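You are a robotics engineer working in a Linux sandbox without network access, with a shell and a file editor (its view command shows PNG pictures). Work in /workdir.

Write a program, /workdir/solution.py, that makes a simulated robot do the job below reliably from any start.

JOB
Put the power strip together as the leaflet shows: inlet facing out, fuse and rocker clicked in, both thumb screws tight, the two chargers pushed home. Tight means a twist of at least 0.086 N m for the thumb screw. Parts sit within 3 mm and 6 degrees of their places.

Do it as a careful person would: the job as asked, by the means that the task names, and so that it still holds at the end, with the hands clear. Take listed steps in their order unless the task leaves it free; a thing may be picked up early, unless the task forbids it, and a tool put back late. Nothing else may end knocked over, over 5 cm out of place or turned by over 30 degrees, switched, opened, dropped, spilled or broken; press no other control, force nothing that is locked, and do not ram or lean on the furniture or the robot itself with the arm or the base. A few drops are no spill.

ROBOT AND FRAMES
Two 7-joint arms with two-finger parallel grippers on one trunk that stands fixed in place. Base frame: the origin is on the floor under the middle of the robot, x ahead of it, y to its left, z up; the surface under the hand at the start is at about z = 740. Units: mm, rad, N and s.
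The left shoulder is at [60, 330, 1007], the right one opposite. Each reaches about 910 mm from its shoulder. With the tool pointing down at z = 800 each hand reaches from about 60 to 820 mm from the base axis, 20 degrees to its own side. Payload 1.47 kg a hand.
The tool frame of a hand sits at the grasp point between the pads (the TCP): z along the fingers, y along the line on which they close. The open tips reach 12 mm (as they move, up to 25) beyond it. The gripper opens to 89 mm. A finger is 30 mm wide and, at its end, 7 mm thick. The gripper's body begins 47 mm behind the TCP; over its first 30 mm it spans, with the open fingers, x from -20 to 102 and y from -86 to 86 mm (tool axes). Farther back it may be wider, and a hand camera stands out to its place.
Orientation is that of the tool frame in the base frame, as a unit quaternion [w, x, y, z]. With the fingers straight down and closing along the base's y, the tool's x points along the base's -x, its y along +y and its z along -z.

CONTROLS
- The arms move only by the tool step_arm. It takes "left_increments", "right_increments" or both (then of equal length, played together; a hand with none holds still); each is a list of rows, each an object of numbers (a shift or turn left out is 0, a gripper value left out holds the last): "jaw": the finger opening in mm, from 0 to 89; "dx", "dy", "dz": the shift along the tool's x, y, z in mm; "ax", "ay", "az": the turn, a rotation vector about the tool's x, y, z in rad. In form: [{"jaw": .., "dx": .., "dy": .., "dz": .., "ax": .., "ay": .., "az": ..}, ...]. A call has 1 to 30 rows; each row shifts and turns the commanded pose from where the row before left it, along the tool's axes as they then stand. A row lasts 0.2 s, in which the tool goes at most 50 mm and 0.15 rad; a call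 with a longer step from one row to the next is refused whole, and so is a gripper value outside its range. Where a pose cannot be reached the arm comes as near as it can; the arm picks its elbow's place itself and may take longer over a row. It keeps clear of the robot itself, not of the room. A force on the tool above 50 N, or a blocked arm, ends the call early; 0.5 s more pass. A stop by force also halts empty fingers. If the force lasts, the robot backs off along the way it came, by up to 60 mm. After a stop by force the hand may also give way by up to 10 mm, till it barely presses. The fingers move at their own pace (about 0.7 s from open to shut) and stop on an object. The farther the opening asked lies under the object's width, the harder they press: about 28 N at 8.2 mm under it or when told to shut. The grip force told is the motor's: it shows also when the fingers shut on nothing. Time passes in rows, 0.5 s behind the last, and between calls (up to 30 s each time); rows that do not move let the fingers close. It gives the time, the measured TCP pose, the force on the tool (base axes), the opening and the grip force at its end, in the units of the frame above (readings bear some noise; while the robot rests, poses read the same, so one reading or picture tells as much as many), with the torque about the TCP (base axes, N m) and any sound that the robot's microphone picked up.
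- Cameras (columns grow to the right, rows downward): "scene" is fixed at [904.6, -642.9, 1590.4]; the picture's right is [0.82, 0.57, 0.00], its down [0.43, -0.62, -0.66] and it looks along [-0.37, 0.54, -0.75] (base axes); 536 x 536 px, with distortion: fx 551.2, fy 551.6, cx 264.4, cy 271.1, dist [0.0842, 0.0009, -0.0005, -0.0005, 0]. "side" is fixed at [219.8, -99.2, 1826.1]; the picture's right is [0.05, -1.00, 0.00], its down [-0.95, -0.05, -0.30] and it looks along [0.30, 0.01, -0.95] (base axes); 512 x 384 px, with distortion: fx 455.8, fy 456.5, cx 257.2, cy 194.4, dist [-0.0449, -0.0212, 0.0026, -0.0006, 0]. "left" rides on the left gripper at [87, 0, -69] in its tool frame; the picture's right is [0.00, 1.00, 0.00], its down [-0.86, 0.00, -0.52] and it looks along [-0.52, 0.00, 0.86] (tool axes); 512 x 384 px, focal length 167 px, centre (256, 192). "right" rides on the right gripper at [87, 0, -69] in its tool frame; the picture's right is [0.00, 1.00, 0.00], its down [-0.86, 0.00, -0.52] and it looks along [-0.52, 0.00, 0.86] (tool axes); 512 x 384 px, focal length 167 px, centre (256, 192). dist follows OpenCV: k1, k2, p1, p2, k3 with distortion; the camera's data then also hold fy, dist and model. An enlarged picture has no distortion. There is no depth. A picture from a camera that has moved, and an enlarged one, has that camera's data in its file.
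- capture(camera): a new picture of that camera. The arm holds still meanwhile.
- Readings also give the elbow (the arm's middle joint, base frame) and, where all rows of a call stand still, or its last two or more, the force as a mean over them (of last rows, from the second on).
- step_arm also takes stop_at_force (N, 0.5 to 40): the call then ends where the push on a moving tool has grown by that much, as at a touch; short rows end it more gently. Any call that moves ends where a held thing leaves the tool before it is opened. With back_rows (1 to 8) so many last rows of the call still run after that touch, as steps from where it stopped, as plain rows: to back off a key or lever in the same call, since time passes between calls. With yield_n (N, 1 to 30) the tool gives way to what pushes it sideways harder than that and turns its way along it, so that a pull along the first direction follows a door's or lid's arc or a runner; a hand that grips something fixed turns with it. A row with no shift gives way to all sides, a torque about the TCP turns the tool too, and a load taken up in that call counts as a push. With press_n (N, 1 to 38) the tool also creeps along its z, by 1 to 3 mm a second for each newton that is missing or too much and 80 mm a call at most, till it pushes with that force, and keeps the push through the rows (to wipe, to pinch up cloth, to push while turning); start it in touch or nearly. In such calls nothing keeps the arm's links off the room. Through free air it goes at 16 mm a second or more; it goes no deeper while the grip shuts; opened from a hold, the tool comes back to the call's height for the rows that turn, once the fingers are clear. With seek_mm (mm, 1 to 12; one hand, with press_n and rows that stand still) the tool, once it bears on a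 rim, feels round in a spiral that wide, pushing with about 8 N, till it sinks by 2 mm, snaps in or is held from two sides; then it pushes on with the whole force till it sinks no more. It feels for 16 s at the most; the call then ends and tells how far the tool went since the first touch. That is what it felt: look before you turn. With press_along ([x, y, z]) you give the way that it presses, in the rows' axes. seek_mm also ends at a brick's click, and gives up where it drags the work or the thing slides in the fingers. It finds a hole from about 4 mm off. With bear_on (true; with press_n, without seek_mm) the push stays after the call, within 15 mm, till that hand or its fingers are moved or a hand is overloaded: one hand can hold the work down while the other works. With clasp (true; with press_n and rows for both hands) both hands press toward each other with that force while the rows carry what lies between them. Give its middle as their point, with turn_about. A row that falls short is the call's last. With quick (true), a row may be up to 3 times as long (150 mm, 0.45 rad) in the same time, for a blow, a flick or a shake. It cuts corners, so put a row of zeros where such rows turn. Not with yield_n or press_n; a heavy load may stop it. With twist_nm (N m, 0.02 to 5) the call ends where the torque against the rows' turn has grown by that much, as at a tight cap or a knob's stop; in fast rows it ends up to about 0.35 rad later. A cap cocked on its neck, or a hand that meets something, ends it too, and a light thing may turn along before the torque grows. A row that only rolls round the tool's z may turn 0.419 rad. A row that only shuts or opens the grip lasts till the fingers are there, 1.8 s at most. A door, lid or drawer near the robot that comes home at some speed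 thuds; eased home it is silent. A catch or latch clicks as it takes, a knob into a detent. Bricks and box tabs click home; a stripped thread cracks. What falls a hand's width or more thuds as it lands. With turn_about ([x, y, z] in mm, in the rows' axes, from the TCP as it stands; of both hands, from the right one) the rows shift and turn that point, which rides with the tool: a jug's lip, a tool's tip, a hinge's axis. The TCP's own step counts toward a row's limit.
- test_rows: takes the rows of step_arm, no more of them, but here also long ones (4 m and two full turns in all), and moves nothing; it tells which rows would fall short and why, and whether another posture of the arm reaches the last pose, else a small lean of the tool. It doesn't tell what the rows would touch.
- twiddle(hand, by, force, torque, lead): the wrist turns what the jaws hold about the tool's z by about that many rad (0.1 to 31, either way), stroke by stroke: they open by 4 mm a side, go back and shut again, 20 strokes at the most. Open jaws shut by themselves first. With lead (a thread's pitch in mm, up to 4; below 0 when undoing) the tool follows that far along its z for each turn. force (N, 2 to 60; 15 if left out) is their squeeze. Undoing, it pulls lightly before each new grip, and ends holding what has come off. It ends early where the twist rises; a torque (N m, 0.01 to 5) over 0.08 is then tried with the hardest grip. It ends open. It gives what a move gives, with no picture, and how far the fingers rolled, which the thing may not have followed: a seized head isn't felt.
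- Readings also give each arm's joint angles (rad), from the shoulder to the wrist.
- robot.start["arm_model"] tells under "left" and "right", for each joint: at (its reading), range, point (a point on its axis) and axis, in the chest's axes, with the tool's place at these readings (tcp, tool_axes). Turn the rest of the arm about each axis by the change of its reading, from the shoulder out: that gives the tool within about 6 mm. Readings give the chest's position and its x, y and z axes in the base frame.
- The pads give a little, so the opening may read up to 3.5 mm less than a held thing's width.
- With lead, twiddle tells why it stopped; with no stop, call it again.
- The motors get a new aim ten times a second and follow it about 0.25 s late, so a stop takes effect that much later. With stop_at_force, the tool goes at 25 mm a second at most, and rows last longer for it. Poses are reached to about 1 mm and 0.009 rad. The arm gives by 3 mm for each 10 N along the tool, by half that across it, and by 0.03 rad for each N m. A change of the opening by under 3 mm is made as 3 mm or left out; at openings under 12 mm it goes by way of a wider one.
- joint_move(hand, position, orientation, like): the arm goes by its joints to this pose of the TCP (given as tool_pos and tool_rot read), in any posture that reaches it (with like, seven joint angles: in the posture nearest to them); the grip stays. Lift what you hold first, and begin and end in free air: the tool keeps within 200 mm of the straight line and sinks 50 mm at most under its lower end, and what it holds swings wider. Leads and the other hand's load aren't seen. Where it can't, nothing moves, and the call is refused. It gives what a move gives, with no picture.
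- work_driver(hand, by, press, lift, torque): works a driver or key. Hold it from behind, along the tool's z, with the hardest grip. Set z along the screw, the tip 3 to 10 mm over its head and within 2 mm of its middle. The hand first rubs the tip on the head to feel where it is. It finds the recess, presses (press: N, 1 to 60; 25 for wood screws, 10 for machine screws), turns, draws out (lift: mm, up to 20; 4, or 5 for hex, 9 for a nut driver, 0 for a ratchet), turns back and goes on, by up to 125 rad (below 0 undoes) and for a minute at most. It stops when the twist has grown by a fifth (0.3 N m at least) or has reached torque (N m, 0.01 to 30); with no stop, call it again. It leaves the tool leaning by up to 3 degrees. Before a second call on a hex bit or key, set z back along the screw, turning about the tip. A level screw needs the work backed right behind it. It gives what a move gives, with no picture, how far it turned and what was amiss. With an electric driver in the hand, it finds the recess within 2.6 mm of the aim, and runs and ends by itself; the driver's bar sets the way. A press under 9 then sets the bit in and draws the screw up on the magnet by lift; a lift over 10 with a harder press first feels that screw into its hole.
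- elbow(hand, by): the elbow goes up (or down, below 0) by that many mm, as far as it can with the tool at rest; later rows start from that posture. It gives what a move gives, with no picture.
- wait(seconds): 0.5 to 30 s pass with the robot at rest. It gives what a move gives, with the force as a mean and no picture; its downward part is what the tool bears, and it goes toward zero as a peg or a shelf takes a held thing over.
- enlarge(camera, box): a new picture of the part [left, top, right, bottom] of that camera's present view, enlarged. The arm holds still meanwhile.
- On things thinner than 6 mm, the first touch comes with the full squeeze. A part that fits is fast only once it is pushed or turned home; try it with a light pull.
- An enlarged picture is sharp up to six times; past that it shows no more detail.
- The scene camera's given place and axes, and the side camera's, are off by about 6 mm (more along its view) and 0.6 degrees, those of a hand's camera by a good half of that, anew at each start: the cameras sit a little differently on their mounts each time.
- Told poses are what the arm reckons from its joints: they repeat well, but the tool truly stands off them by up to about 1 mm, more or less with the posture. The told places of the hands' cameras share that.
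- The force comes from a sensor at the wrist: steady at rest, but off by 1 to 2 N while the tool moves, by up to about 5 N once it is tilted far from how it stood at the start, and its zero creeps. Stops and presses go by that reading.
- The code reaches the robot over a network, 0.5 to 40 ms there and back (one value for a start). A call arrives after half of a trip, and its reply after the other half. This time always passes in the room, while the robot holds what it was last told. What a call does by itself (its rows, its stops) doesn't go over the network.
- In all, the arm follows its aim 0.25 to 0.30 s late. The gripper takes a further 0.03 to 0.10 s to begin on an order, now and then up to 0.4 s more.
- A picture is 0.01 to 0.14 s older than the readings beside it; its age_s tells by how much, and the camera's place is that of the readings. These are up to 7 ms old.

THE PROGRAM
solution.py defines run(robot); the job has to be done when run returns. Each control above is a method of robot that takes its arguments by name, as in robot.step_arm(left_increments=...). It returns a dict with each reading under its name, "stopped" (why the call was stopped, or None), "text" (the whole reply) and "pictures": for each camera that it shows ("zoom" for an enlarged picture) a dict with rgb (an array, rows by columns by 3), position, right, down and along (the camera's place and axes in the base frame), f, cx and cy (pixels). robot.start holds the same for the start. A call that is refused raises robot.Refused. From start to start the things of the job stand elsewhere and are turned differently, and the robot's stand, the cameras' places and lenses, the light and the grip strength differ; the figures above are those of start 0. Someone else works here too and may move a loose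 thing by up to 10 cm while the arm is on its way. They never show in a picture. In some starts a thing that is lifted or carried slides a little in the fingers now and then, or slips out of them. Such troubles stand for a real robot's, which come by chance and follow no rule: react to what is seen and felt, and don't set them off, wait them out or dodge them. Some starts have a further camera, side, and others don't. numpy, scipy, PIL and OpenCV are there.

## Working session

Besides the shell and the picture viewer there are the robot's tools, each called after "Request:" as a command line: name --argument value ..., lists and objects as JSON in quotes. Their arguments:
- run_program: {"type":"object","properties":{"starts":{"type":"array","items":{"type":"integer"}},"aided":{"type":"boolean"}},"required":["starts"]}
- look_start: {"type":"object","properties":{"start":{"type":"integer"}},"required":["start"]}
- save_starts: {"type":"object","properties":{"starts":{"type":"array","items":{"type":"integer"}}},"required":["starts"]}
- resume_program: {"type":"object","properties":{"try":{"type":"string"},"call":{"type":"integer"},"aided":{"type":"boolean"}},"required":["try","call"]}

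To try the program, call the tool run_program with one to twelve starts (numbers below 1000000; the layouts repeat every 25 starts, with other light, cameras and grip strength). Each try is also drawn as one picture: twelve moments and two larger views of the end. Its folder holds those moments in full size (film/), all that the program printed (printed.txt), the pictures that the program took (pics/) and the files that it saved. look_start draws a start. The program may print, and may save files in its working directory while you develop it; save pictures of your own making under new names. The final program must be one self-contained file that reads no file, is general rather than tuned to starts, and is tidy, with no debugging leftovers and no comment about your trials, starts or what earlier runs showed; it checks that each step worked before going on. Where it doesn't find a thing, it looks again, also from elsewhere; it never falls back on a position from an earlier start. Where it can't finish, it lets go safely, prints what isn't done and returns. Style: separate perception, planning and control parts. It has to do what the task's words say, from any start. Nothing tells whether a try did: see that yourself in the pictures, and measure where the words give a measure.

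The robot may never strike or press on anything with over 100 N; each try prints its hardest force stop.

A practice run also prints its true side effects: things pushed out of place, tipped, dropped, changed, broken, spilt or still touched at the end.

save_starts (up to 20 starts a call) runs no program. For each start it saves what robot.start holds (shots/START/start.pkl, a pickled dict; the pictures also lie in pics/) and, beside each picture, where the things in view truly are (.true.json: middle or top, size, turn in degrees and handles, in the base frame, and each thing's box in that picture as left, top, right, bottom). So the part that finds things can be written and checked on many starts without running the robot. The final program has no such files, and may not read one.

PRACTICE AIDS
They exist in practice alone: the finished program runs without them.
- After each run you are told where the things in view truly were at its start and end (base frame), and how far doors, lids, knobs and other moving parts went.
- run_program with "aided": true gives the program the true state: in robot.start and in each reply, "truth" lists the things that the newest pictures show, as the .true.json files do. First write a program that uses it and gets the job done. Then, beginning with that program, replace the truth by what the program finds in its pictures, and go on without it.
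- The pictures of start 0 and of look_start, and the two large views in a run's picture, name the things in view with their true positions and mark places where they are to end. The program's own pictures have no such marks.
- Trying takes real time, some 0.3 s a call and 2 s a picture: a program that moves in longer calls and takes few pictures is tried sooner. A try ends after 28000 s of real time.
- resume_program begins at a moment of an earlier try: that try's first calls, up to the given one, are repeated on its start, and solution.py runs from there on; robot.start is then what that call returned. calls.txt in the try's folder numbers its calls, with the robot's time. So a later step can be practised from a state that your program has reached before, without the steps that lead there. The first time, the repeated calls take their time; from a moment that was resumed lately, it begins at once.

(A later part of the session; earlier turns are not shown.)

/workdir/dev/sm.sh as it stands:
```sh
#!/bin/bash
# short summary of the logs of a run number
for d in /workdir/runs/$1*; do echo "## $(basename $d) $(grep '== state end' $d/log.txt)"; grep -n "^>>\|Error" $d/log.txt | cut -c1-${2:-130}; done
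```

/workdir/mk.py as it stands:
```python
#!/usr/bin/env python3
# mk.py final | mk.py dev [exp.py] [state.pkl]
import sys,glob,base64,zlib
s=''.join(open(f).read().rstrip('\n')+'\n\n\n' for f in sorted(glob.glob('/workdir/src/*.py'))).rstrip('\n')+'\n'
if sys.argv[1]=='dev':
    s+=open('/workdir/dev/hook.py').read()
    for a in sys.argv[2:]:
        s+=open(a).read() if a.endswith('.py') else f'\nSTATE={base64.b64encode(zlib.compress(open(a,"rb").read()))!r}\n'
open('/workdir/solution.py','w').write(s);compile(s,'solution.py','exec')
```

Request:
run_program --starts '[1583,1589,1585,1588,1592,1595]' --aided true

```text
start 1583: the program ran to its end; ended at 1159 s after 846 calls; force stops 0; side effects: none; picture: runs/037_start1583/film.png
truly, at the start (base frame, mm): copper earth bar middle [711.0, 158.0, 754.0], turned 152.0 degrees; brass contact rail middle [505.0, 23.0, 750.0], turned -2.0 degrees; brass contact rail middle [462.0, 321.0, 750.0], turned -152.0 degrees; mains inlet middle [388.0, 67.0, 752.0], turned 96.0 degrees; switch block middle [393.0, -266.0, 759.0], turned -149.0 degrees; socket cup middle [713.0, -528.0, 758.0], turned -45.0 degrees; socket cup middle [432.0, -578.0, 758.0], turned -135.0 degrees; socket cup middle [511.0, -464.0, 758.0], turned -125.0 degrees; socket cup middle [595.0, -418.0, 758.0], turned 101.0 degrees; strip cover middle [635.0, -177.0, 756.0], turned -97.0 degrees; cartridge fuse middle [374.0, -171.0, 743.0], turned -105.0 degrees; red rocker middle [471.0, -193.0, 748.0], turned 90.0 degrees; thumb screw middle [717.0, -132.0, 749.0], turned 148.0 degrees; thumb screw middle [506.0, 189.0, 757.0], turned 135.0 degrees; green charger middle [426.0, -56.0, 758.0], turned -31.0 degrees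; yellow charger middle [679.0, 38.0, 758.0], turned -61.0 degrees
truly, at the end (base frame, mm): copper earth bar middle [535.0, -219.0, 762.0], turned 90.0 degrees; brass contact rail middle [544.0, -219.0, 763.0], turned -90.0 degrees; brass contact rail middle [525.0, -219.0, 763.0], turned -90.0 degrees; mains inlet middle [535.0, -36.0, 765.0], turned -90.0 degrees; switch block middle [534.0, -105.0, 772.0], turned 90.0 degrees; socket cup middle [535.0, -196.0, 771.0], turned 90.0 degrees; socket cup middle [534.0, -288.0, 771.0], turned -90.0 degrees; socket cup middle [535.0, -242.0, 771.0], turned 90.0 degrees; socket cup middle [535.0, -151.0, 771.0], turned -90.0 degrees; strip cover middle [535.0, -180.0, 775.0], turned -90.0 degrees; cartridge fuse middle [535.0, -76.0, 766.0], turned -90.0 degrees; red rocker middle [534.0, -105.0, 793.0], turned 91.0 degrees; thumb screw middle [717.0, -132.0, 749.0], turned 148.0 degrees; thumb screw middle [506.0, 189.0, 757.0], turned 135.0 degrees; green charger middle [426.0, -56.0, 758.0], turned -30.0 degrees; yellow charger middle [679.0, 38.0, 758.0], turned -61.0 degrees

start 1589: the program ran to its end; ended at 886 s after 592 calls; force stops 0; side effects: none; picture: runs/037_start1589/film.png
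truly, at the start (base frame, mm): copper earth bar middle [524.0, 185.0, 757.0], turned -90.0 degrees; brass contact rail middle [367.0, 64.0, 750.0], turned -97.0 degrees; brass contact rail middle [611.0, 135.0, 758.0], turned 94.0 degrees; mains inlet middle [373.0, -285.0, 752.0], turned -14.0 degrees; switch block middle [470.0, -312.0, 759.0], turned 109.0 degrees; socket cup middle [432.0, -455.0, 758.0], turned 6.0 degrees; socket cup middle [559.0, -561.0, 758.0], turned -5.0 degrees; socket cup middle [449.0, -248.0, 758.0], turned -38.0 degrees; socket cup middle [501.0, -429.0, 758.0], turned -129.0 degrees; strip cover middle [640.0, -137.0, 756.0], turned -95.0 degrees; cartridge fuse middle [414.0, -53.0, 743.0], turned -84.0 degrees; red rocker middle [462.0, -83.0, 748.0], turned -144.0 degrees; thumb screw middle [529.0, 311.0, 749.0], turned -94.0 degrees; thumb screw middle [705.0, 55.0, 749.0], turned 120.0 degrees; green charger middle [429.0, 312.0, 758.0], turned 12.0 degrees; yellow charger middle [390.0, 225.0, 758.0], turned 94.0 degrees
truly, at the end (base frame, mm): copper earth bar middle [535.0, -168.0, 762.0], turned 90.0 degrees; brass contact rail middle [544.0, -169.0, 763.0], turned -90.0 degrees; brass contact rail middle [525.0, -169.0, 763.0], turned -90.0 degrees; mains inlet middle [535.0, 15.0, 765.0], turned -90.0 degrees; switch block middle [534.0, -53.0, 772.0], turned -90.0 degrees; socket cup middle [535.0, -191.0, 771.0], turned -90.0 degrees; socket cup middle [535.0, -99.0, 771.0], turned 89.0 degrees; socket cup middle [534.0, -145.0, 771.0], turned -90.0 degrees; socket cup middle [535.0, -238.0, 771.0], turned 90.0 degrees; strip cover middle [535.0, -129.0, 775.0], turned -90.0 degrees; cartridge fuse middle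 [535.0, -25.0, 766.0], turned -90.0 degrees; red rocker middle [534.0, -53.0, 793.0], turned -90.0 degrees; thumb screw middle [529.0, 311.0, 749.0], turned -94.0 degrees; thumb screw middle [705.0, 55.0, 749.0], turned 120.0 degrees; green charger middle [429.0, 312.0, 758.0], turned 12.0 degrees; yellow charger middle [390.0, 225.0, 758.0], turned 94.0 degrees

start 1585: the program ran to its end; ended at 731 s after 512 calls; force stops 0; side effects: none; picture: runs/037_start1585/film.png
truly, at the start (base frame, mm): copper earth bar middle [511.0, 329.0, 757.0], turned -89.0 degrees; brass contact rail middle [730.0, 345.0, 750.0], turned -23.0 degrees; brass contact rail middle [613.0, 340.0, 758.0], turned -90.0 degrees; mains inlet middle [362.0, 18.0, 752.0], turned -17.0 degrees; switch block middle [462.0, 97.0, 759.0], turned -142.0 degrees; socket cup middle [516.0, -186.0, 758.0], turned 74.0 degrees; socket cup middle [415.0, -315.0, 758.0], turned -133.0 degrees; socket cup middle [710.0, -98.0, 758.0], turned -169.0 degrees; socket cup middle [495.0, -403.0, 758.0], turned 40.0 degrees; strip cover middle [624.0, -45.0, 756.0], turned 87.0 degrees; cartridge fuse middle [407.0, 93.0, 743.0], turned -74.0 degrees; red rocker middle [377.0, -124.0, 748.0], turned -50.0 degrees; thumb screw middle [461.0, 0.0, 749.0], turned -110.0 degrees; thumb screw middle [436.0, 200.0, 749.0], turned 69.0 degrees; green charger middle [356.0, 284.0, 758.0], turned -180.0 degrees; yellow charger middle [703.0, 172.0, 758.0], turned -113.0 degrees
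truly, at the end (base frame, mm): copper earth bar middle [535.0, -19.0, 762.0], turned 90.0 degrees; brass contact rail middle [525.0, -19.0, 763.0], turned 90.0 degrees; brass contact rail middle [544.0, -19.0, 763.0], turned -90.0 degrees; mains inlet middle [535.0, 164.0, 765.0], turned -90.0 degrees; switch block middle [534.0, 96.0, 772.0], turned -90.0 degrees; socket cup middle [534.0, 50.0, 771.0], turned 90.0 degrees; socket cup middle [535.0, -42.0, 771.0], turned -90.0 degrees; socket cup middle [535.0, -88.0, 771.0], turned 90.0 degrees; socket cup middle [534.0, 4.0, 771.0], turned -90.0 degrees; strip cover middle [534.0, 20.0, 775.0], turned -90.0 degrees; cartridge fuse middle [535.0, 124.0, 766.0], turned 90.0 degrees; red rocker middle [534.0, 96.0, 793.0], turned 90.0 degrees; thumb screw middle [461.0, 0.0, 749.0], turned -110.0 degrees; thumb screw middle [436.0, 200.0, 749.0], turned 69.0 degrees; green charger middle [356.0, 284.0, 758.0], turned -180.0 degrees; yellow charger middle [703.0, 172.0, 758.0], turned -113.0 degrees

start 1588: the program ran to its end; ended at 979 s after 682 calls; force stops 0; side effects: none; picture: runs/037_start1588/film.png
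truly, at the start (base frame, mm): copper earth bar middle [625.0, 290.0, 757.0], turned -90.0 degrees; brass contact rail middle [652.0, 329.0, 758.0], turned 87.0 degrees; brass contact rail middle [686.0, 164.0, 750.0], turned -178.0 degrees; mains inlet middle [483.0, 287.0, 752.0], turned -9.0 degrees; switch block middle [474.0, 351.0, 759.0], turned -48.0 degrees; socket cup middle [529.0, -89.0, 758.0], turned 89.0 degrees; socket cup middle [543.0, -395.0, 758.0], turned -175.0 degrees; socket cup middle [540.0, -268.0, 758.0], turned 108.0 degrees; socket cup middle [689.0, -298.0, 758.0], turned -85.0 degrees; strip cover middle [731.0, -84.0, 756.0], turned -90.0 degrees; cartridge fuse middle [520.0, -30.0, 753.0], turned -90.0 degrees; red rocker middle [520.0, 53.0, 748.0], turned -62.0 degrees; thumb screw middle [534.0, 410.0, 749.0], turned 49.0 degrees; thumb screw middle [776.0, 297.0, 749.0], turned -56.0 degrees; green charger middle [489.0, 126.0, 758.0], turned 70.0 degrees; yellow charger middle [606.0, 475.0, 758.0], turned -114.0 degrees
truly, at the end (base frame, mm): copper earth bar middle [635.0, -70.0, 762.0], turned 90.0 degrees; brass contact rail middle [626.0, -70.0, 763.0], turned 90.0 degrees; brass contact rail middle [645.0, -70.0, 763.0], turned -90.0 degrees; mains inlet middle [634.0, 114.0, 765.0], turned -90.0 degrees; switch block middle [634.0, 45.0, 772.0], turned 90.0 degrees; socket cup middle [635.0, -138.0, 771.0], turned 90.0 degrees; socket cup middle [635.0, 0.0, 771.0], turned 91.0 degrees; socket cup middle [635.0, -92.0, 771.0], turned 90.0 degrees; socket cup middle [635.0, -46.0, 771.0], turned -90.0 degrees; strip cover middle [634.0, -31.0, 775.0], turned -90.0 degrees; cartridge fuse middle [635.0, 74.0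, 766.0], turned -90.0 degrees; red rocker middle [634.0, 45.0, 793.0], turned 92.0 degrees; thumb screw middle [534.0, 410.0, 749.0], turned 49.0 degrees; thumb screw middle [776.0, 297.0, 749.0], turned -56.0 degrees; green charger middle [489.0, 126.0, 758.0], turned 70.0 degrees; yellow charger middle [606.0, 475.0, 758.0], turned -114.0 degrees

start 1592: the program ran to its end; ended at 800 s after 586 calls; force stops 0; side effects: none; picture: runs/037_start1592/film.png
truly, at the start (base frame, mm): copper earth bar middle [577.0, 17.0, 749.0], turned 7.0 degrees; brass contact rail middle [569.0, 140.0, 758.0], turned -90.0 degrees; brass contact rail middle [492.0, 270.0, 756.0], turned -76.0 degrees; mains inlet middle [371.0, 95.0, 752.0], turned 70.0 degrees; switch block middle [461.0, -113.0, 759.0], turned -105.0 degrees; socket cup middle [411.0, -624.0, 758.0], turned 81.0 degrees; socket cup middle [415.0, -317.0, 758.0], turned 4.0 degrees; socket cup middle [556.0, -485.0, 758.0], turned 18.0 degrees; socket cup middle [470.0, -486.0, 758.0], turned -167.0 degrees; strip cover middle [634.0, -194.0, 756.0], turned -98.0 degrees; cartridge fuse middle [419.0, -162.0, 743.0], turned -93.0 degrees; red rocker middle [402.0, -57.0, 748.0], turned -106.0 degrees; thumb screw middle [601.0, 126.0, 757.0], turned -87.0 degrees; thumb screw middle [348.0, -196.0, 749.0], turned -33.0 degrees; green charger middle [688.0, 109.0, 758.0], turned -112.0 degrees; yellow charger middle [389.0, 242.0, 758.0], turned -55.0 degrees
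truly, at the end (base frame, mm): copper earth bar middle [535.0, -218.0, 762.0], turned -90.0 degrees; brass contact rail middle [545.0, -218.0, 763.0], turned 90.0 degrees; brass contact rail middle [526.0, -218.0, 763.0], turned -90.0 degrees; mains inlet middle [535.0, -35.0, 765.0], turned -90.0 degrees; switch block middle [535.0, -103.0, 772.0], turned 90.0 degrees; socket cup middle [535.0, -149.0, 771.0], turned -90.0 degrees; socket cup middle [534.0, -287.0, 771.0], turned 90.0 degrees; socket cup middle [535.0, -195.0, 771.0], turned 90.0 degrees; socket cup middle [535.0, -241.0, 771.0], turned 90.0 degrees; strip cover middle [535.0, -179.0, 775.0], turned -90.0 degrees; cartridge fuse middle [535.0, -75.0, 766.0], turned -90.0 degrees; red rocker middle [535.0, -103.0, 793.0], turned -90.0 degrees; thumb screw middle [601.0, 126.0, 757.0], turned -87.0 degrees; thumb screw middle [348.0, -196.0, 749.0], turned -33.0 degrees; green charger middle [688.0, 109.0, 758.0], turned -112.0 degrees; yellow charger middle [389.0, 242.0, 758.0], turned -55.0 degrees

start 1595: the program ran to its end; ended at 701 s after 545 calls; force stops 0; side effects: none; picture: runs/037_start1595/film.png
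truly, at the start (base frame, mm): copper earth bar middle [575.0, 140.0, 757.0], turned -90.0 degrees; brass contact rail middle [619.0, 140.0, 758.0], turned -90.0 degrees; brass contact rail middle [759.0, 101.0, 750.0], turned 76.0 degrees; mains inlet middle [426.0, 248.0, 752.0], turned 114.0 degrees; switch block middle [433.0, 35.0, 759.0], turned 79.0 degrees; socket cup middle [767.0, -477.0, 758.0], turned 143.0 degrees; socket cup middle [545.0, -411.0, 758.0], turned -49.0 degrees; socket cup middle [659.0, -369.0, 758.0], turned 16.0 degrees; socket cup middle [450.0, -380.0, 758.0], turned -70.0 degrees; strip cover middle [738.0, -260.0, 756.0], turned -90.0 degrees; cartridge fuse middle [474.0, -80.0, 743.0], turned -113.0 degrees; red rocker middle [489.0, -284.0, 748.0], turned 21.0 degrees; thumb screw middle [418.0, -184.0, 749.0], turned 26.0 degrees; thumb screw middle [649.0, -247.0, 749.0], turned -125.0 degrees; green charger middle [660.0, 153.0, 766.0], turned -117.0 degrees; yellow charger middle [436.0, 168.0, 758.0], turned 96.0 degrees
truly, at the end (base frame, mm): copper earth bar middle [584.0, -219.0, 762.0], turned 90.0 degrees; brass contact rail middle [594.0, -219.0, 763.0], turned 90.0 degrees; brass contact rail middle [575.0, -219.0, 763.0], turned 90.0 degrees; mains inlet middle [584.0, -36.0, 765.0], turned -90.0 degrees; switch block middle [584.0, -104.0, 772.0], turned -90.0 degrees; socket cup middle [585.0, -242.0, 771.0], turned -90.0 degrees; socket cup middle [584.0, -150.0, 771.0], turned 90.0 degrees; socket cup middle [585.0, -196.0, 771.0], turned 90.0 degrees; socket cup middle [584.0, -288.0, 771.0], turned -90.0 degrees; strip cover middle [584.0, -180.0, 775.0], turned -90.0 degrees; cartridge fuse middle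 [585.0, -76.0, 766.0], turned -90.0 degrees; red rocker middle [584.0, -104.0, 793.0], turned -90.0 degrees; thumb screw middle [416.0, -182.0, 749.0], turned 116.0 degrees; thumb screw middle [649.0, -247.0, 749.0], turned -125.0 degrees; green charger middle [660.0, 153.0, 766.0], turned -117.0 degrees; yellow charger middle [436.0, 168.0, 758.0], turned 96.0 degrees
```

```bash
cd /workdir; dev/sm.sh 037 | cut -c1-160; grep -h "STUDIED rocker" runs/037*/log.txt | tr -s ' '
```

```text
## 037_start1583 == state end call 844 cpu 338
374:>> socket cup: let go on purpose
445:>> socket cup: the part slipped from the fingers
513:>> socket cup: let go on purpose
627:>> socket cup: no grip on the thumb screw was found
721:>> socket cup: let go on purpose
867:>> rocker: the part slipped from the fingers
931:>> rocker: let go on purpose
1022:>> The power strip is assembled.
## 037_start1585 == state end call 512 cpu 172
360:>> socket cup: let go on purpose
564:>> rocker: let go on purpose
630:>> The power strip is assembled.
## 037_start1588 == state end call 679 cpu 267
357:>> socket cup: let go on purpose
454:>> socket cup: let go on purpose
591:>> socket cup: let go on purpose
735:>> rocker: let go on purpose
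863:>> The power strip is assembled.
## 037_start1589 == state end call 591 cpu 270
360:>> socket cup: let go on purpose
465:>> socket cup: let go on purpose
555:>> socket cup: the socket cup isn't made out between the fingers
689:>> rocker: let go on purpose
752:>> The power strip is assembled.
## 037_start1592 == state end call 584 cpu 237
375:>> socket cup: let go on purpose
453:>> socket cup: let go on purpose
528:>> socket cup: let go on purpose
718:>> The power strip is assembled.
## 037_start1595 == state end call 544 cpu 175
350:>> socket cup: let go on purpose
430:>> socket cup: let go on purpose
696:>> The power strip is assembled.
 STUDIED rocker s0.81 kept True [ 393.03 -220.83 748.84] -86 90 15s
 STUDIED rocker s0.78 kept True [523.23 -91.24 801.58] 82 0 23s
 STUDIED rocker s0.73 kept True [549.93 87.39 800.12] 76 0 20s
 STUDIED rocker s0.78 kept True [519.44 52.62 748. ] 117 0 17s
 STUDIED rocker s0.79 kept True [617.97 56.71 800.1 ] -170 180 22s
 STUDIED rocker s0.56 kept True [462.36 -82.64 748. ] -144 0 16s
 STUDIED rocker s0.74 kept True [546.76 -49.55 800.33] -85 0 22s
```

```bash
cd /workdir && cat src/00_head.py; sed -n 300,400p src/30_vision.py; cat src/70_arm.py
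```

```text
"""Assembles the power strip in the order of its leaflet.

Models      the shapes of the parts, the fixtures and the hand, and where each part belongs
Perception  finds things by colour in the hand cameras' pictures and fits the models to their edges
Planning    chooses hand, grip and posture, with stops on the table where one grip won't do
Control     guarded moves, and picking, seating, pressing and screwing, each with its checks

Lengths are in mm and angles in rad. A pose is a 4 x 4 matrix, in the base frame unless told otherwise.
"""
import itertools
import re
from contextlib import suppress
from dataclasses import dataclass, replace
from functools import cached_property, lru_cache

import cv2
import numpy as np
from scipy.sparse.csgraph import dijkstra
from scipy.spatial import KDTree
from scipy.spatial.transform import Rotation

HANDS = ("left", "right")
X, Y, Z = np.eye(3)
DEG = np.pi / 180


# ======================================================================================================================
# Geometry
# ======================================================================================================================

def turn(vector):
    """The rotation matrix of a rotation vector."""
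    return cv2.Rodrigues(np.asarray(vector, float))[0]


def turn_vector(matrix):
    return Rotation.from_matrix(matrix).as_rotvec()


def frame(rotation=None, origin=(0, 0, 0)):
    pose = np.eye(4)
    if rotation is not None:
        pose[:3, :3] = rotation
    pose[:3, 3] = origin
    return pose


def inverse(pose):
    return frame(pose[:3, :3].T, -pose[:3, :3].T @ pose[:3, 3])


def carry(pose, points):
    """Points given in a pose's own axes, as seen from outside."""
    return np.asarray(points) @ pose[:3, :3].T + pose[:3, 3]


def shifted(pose, by):
    return frame(pose[:3, :3], pose[:3, 3] + by)


def swung(pose, vector, pivot):
    """The pose turned by a rotation vector about a point."""
    rotation = turn(vector)
    return frame(rotation, pivot - rotation @ pivot) @ pose


def nudged(pose, step):
    """The pose shifted by step[:3] and turned about its origin by step[3:]."""
    return frame(turn(step[3:]) @ pose[:3, :3], pose[:3, 3] + step[:3])


def offset(pose, origin):
    """The step that nudges origin into pose."""
    return np.r_[pose[:3, 3] - origin[:3, 3], turn_vector(pose[:3, :3] @ origin[:3, :3].T)]


def length(vectors):
    return np.linalg.norm(vectors, axis=-1)


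def unit(vectors):
    return vectors / np.maximum(length(vectors), 1e-9)[..., None]


def dot(a, b):
    return (a * b).sum(-1)


def heading(vector):
    return np.arctan2(vector[1], vector[0])


def spread(low, high, spacing):
    """The middles of equal pieces, no longer than spacing, of a range."""
    count = max(1, int(np.ceil((high - low) / spacing)))
    return low + (np.arange(count) + 0.5) * (high - low) / count


def within(values, low, high):
    return (values > low) & (values < high)


def some_of(count, most):
    """Indices of a fair sample."""
    return np.random.default_rng(0).permutation(count)[:most]


def aligning(a, b):
    """The least rotation vector that takes the direction a to the direction b."""
    axis = np.cross(a, b)
    return unit(axis if length(axis) > 1e-9 else np.cross(a, X + 1e-6 * Y)) * np.arctan2(length(axis), dot(a, b))


        self.robot, self.arm = robot, arm
        self.in_tool, self.doubt = CAMERA_IN_TOOL, covariance_of(6, 0.6)
        self.told_offsets, self.last_tool = [], None
        self.balance = np.ones(3, np.float32)

    def picture_from(self, raw):
        """The told place of the camera is steadier than the tool's readings, so the tool's pose is taken from it."""
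        axes = Rotation.from_matrix(np.array([raw["right"], raw["down"], raw["along"]]).T).as_matrix()
        told = frame(axes, raw["position"])
        self.told_offsets.append(offset(inverse(self.arm.pose) @ told, CAMERA_IN_TOOL))
        tool = told @ inverse(nudged(CAMERA_IN_TOOL, np.median(self.told_offsets, 0)))
        picture, self.last_tool = Picture(raw, tool, self.in_tool, self.balance), tool
        opening = round(self.arm.opening)
        picture.obstacles = [(hand_shape(opening, opening, with_camera=False), tool @ FINGER_AXES, 0.6)]
        return picture

    def _enlarge(self, centre, zoom):
        half = np.array([256, 192]) / zoom
        centre = np.clip(centre, half, (512, 384) - half)
        reply = self.robot.enlarge(camera=self.arm.hand, box=np.r_[centre - half, centre + half].tolist())
        return reply["pictures"]["zoom"]

    def picture(self, centre, zoom):
        return self.picture_from(self._enlarge(centre, zoom))

    def panorama(self):
        """The view ahead of the fingers, put together from four enlarged pictures."""
        tiles = [[self._enlarge((column, row), 256 / 88) for column in (168, 344)] for row in (66, 198)]
        rgb = np.vstack([np.hstack([tile["rgb"] for tile in row]) for row in tiles])
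        return self.picture_from({**tiles[0][0], "rgb": rgb})

    def faces(self, point):
        x, y, z = carry(inverse(self.arm.pose @ self.in_tool), point)
        return abs(x) < 1.3 * z and -1.05 * z < y < 0.7 * z

    def picture_of(self, points, margin, least_zoom=1.0):
        """A picture as large as will hold the points, with a margin in mm around them."""
        local = carry(inverse(self.arm.pose @ self.in_tool), np.reshape(points, (-1, 3)))
        scale = 167.4 / np.maximum(local[:, 2:], 20)
        low = np.maximum(((local[:, :2] - margin) * scale).min(0), (-256, -192))
        high = np.minimum(((local[:, :2] + margin) * scale).max(0), (256, 120))
        zoom = np.clip(((512, 384) / np.maximum(high - low, 1)).min(), least_zoom, 6)
        return self.picture((low + high) / 2 + (256, 192), zoom)

    def learn_colours(self, picture):
        """Takes the table, the commonest greenish colour, as the reference."""
        pixels = picture.smooth[::3, ::3].reshape(-1, 3)
        tints = np.log((pixels[:, ::2] + 6) / (pixels[:, 1:2] + 6))
        greenish = (tints.sum(1) < -0.25) & (tints.max(1) < -0.03)
        self.balance = TABLE_RGB / np.median(pixels[greenish], 0)

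    def learn_place(self, picture):
        """Corrects the camera's place by where the fingers show. Tells whether they were made out."""
        shape, expected = finger_shape(self.arm.opening), picture.tool @ FINGER_AXES
        picture.obstacles = []
        axes = np.kron(np.eye(2), picture.tool[:3, :3])
        prior = Estimate(expected, axes @ self.doubt @ axes.T)
        leeway = min(2.5 * np.sqrt(self.doubt[:3, :3].trace()), 12)
        poses = [shifted(expected, depth * picture.pose[:3, 2]) for depth in spread(-leeway, leeway, 2)]
        seen = max((fit(picture, shape, pose, prior)
                    for pose in search(picture, shape, poses, leeway, picture.pose[:3, :2].T)),
                   key=lambda estimate: estimate.edges, default=prior)
        if seen.edges < 0.3:
            return False
        self.in_tool = FINGER_AXES @ inverse(seen.pose) @ picture.pose
        self.doubt = axes.T @ seen.covariance @ axes
        return True

    def study_fingers(self):
        """Refines the camera's place by pictures of the fingertips: of each alone, once it is roughly known."""
        tip = corners_of(box(16, around(self.arm.opening / 2 + 5, 6), around(fingertip(self.arm.opening) - 8, 8), ""))
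        tips = [tip, tip * [1, -1, 1]]
        for points in tips if self.doubt[:3, :3].trace() < 4 and self.arm.opening > 20 else [np.vstack(tips)]:
            self.learn_place(self.picture_of(carry(self.arm.pose, points), 2 + np.sqrt(self.doubt[:3, :3].trace())))


# ======================================================================================================================
# Control
# ======================================================================================================================

BRISK, WARY, GENTLE = 30, 5, 1.2    # mm a row
RIM = 1.8, 9                        # a part that bears so much too high is on the rim of its seat


class Trouble(Exception):
    """A step didn't go as it should."""


class Refusal(Trouble):
    """The robot won't make a move."""


def poses_between(start, goal, stride):
    step = offset(goal, start)
    count = int(max(length(step[:3]) / stride, length(step[3:]) / 0.1)) + 1
    return [nudged(start, step * (k + 1) / count) for k in range(count)]


class Arm:
    """An arm's readings and its plain moves."""

    def __init__(self, robot, hand):
        self.robot, self.hand = robot, hand
        self.camera = Camera(robot, self)
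        self._read(robot.start)
        self.aim = self.pose
        self.gripped_width = 0.0
        self.heard_click = False

    def _read(self, reply):
        rotation = Rotation.from_quat(np.roll(reply[f"{self.hand}_tool_rot"], -1)).as_matrix()
        self.pose = frame(rotation, reply[f"{self.hand}_tool_pos"])
        self.joints = np.array(reply[f"{self.hand}_joint angles"])
        self.force = np.array(reply[f"{self.hand}_contact_force"])
        self.opening = max(reply[f"{self.hand}_grip_width"], 0)

    def _call(self, control, **arguments):
        try:
            reply = control(**arguments)
        except self.robot.Refused as refusal:
            raise Refusal(f"a move was refused: {refusal}") from None
        self._read(reply)
        self.heard_click |= bool(re.search(r"heard:.*(snap|click)", reply["text"]))
        if reply["stopped"] or "out of reach" in reply["text"]:
            self.aim = self.pose
        if self.opening < max(self.gripped_width - 5, 0.5 * self.gripped_width):
            self.gripped_width = 0.0
            raise Trouble("the part slipped from the fingers")
        return reply

    def follow(self, poses, jaw=None, **options):
        """Moves through the poses, a row for each. Tells whether it was stopped, which only options allow for."""
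        for first in range(0, len(poses), 30):
            rows = []
            for pose in poses[first:first + 30]:
                step, self.aim = offset(inverse(self.aim) @ pose, np.eye(4)), pose
                rows.append(dict(zip(("dx", "dy", "dz", "ax", "ay", "az"), step.tolist())))
            if jaw is not None:
                rows[0]["jaw"] = float(min(jaw, WIDEST))
            reply = self._call(self.robot.step_arm, **{f"{self.hand}_increments": rows}, **options)
            if reply["stopped"] and options:
                return True
            if reply["stopped"] or ("out of reach" in reply["text"] and length((pose - self.pose)[:3, 3]) > 2):
                raise Trouble(f"a move fell short: {reply['stopped'] or 'out of reach'}")
        return False

    def move(self, goal, stride=BRISK):
        self.follow(poses_between(self.aim, goal, stride))

    def feel(self, goal, stride=GENTLE, force=3.5):
        """Moves toward a pose till it touches something. Tells whether it did."""
        return self.follow(poses_between(self.aim, goal, stride), stop_at_force=force)

    def move_warily(self, goal):
        if self.feel(goal, WARY, 5):
            raise Trouble("the hand met something on its way down")

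    def press(self, force):
        """Pushes down. A loaded arm strains outward, so it aims inward, and gives way to any sideways force left."""
        way = unit(0.25 * unit((SHOULDERS[self.hand] - self.aim[:3, 3]) * (X + Y)) - Z)
        relieved = shifted(self.aim, np.clip(0.2 * self.force, -2, 2) * (X + Y))
        self.follow([relieved] * 3, press_n=force, press_along=(way @ self.aim[:3, :3]).tolist())
        self.aim = self.pose

    def seek(self):
        """Feels round for the hole whose rim the held part bears on."""
        self.follow([self.aim] * 2, press_n=8, seek_mm=3, press_along=(-self.aim[2, :3]).tolist())
        self.aim = self.pose

    def set_jaw(self, opening):
        self.gripped_width = 0.0
        if abs(opening - self.opening) > 1:
            self.follow([self.aim] * int(2 + abs(opening - self.opening) / 25), jaw=opening)

    def swing(self, start, end):
        """Goes from posture to posture, in pieces so short that the robot takes them and the tool hardly swerves."""
        tools = arm_at(self.hand, np.linspace(start, end, 9))[0]
        places, orientation = tools[:, :3, 3], np.roll(Rotation.from_matrix(tools[-1, :3, :3]).as_quat(), 1)
        if (length(places - np.linspace(places[0], places[-1], 9)).max() < 120
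                and places[:, 2].min() > places[[0, -1], 2].min() - 30):
            with suppress(Refusal):
                reply = self._call(self.robot.joint_move, hand=self.hand, position=places[-1].tolist(),
                                   orientation=orientation.tolist(), like=end.tolist())
                if reply["stopped"]:
                    raise Trouble(f"the arm was stopped on its way: {reply['stopped']}")
                self.aim = tools[-1]
                return
        if np.abs(end - start).max() < 0.2:
            self.move(tools[-1])
        else:
            self.swing(start, (start + end) / 2)
            self.swing((start + end) / 2, end)

    def twiddle(self, angle, lead, torque):
        """Turns what is between the fingers. Tells whether the twist rose to the torque."""
        reply = self._call(self.robot.twiddle, hand=self.hand, by=angle, force=15, torque=torque, lead=lead)
        self.aim = self.pose
        return "torque asked" in (reply["stopped"] or "")
```

```bash
cd /workdir && ./mk.py final && wc -l solution.py && awk 'length>120' solution.py | wc -l && python3 -m pyflakes solution.py 2>&1 | head; cp solution.py old/solution_038.py; rm -rf old/src_038; cp -r src old/src_038
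```

```text
2332 solution.py
0
python3.13: No module named pyflakes
```

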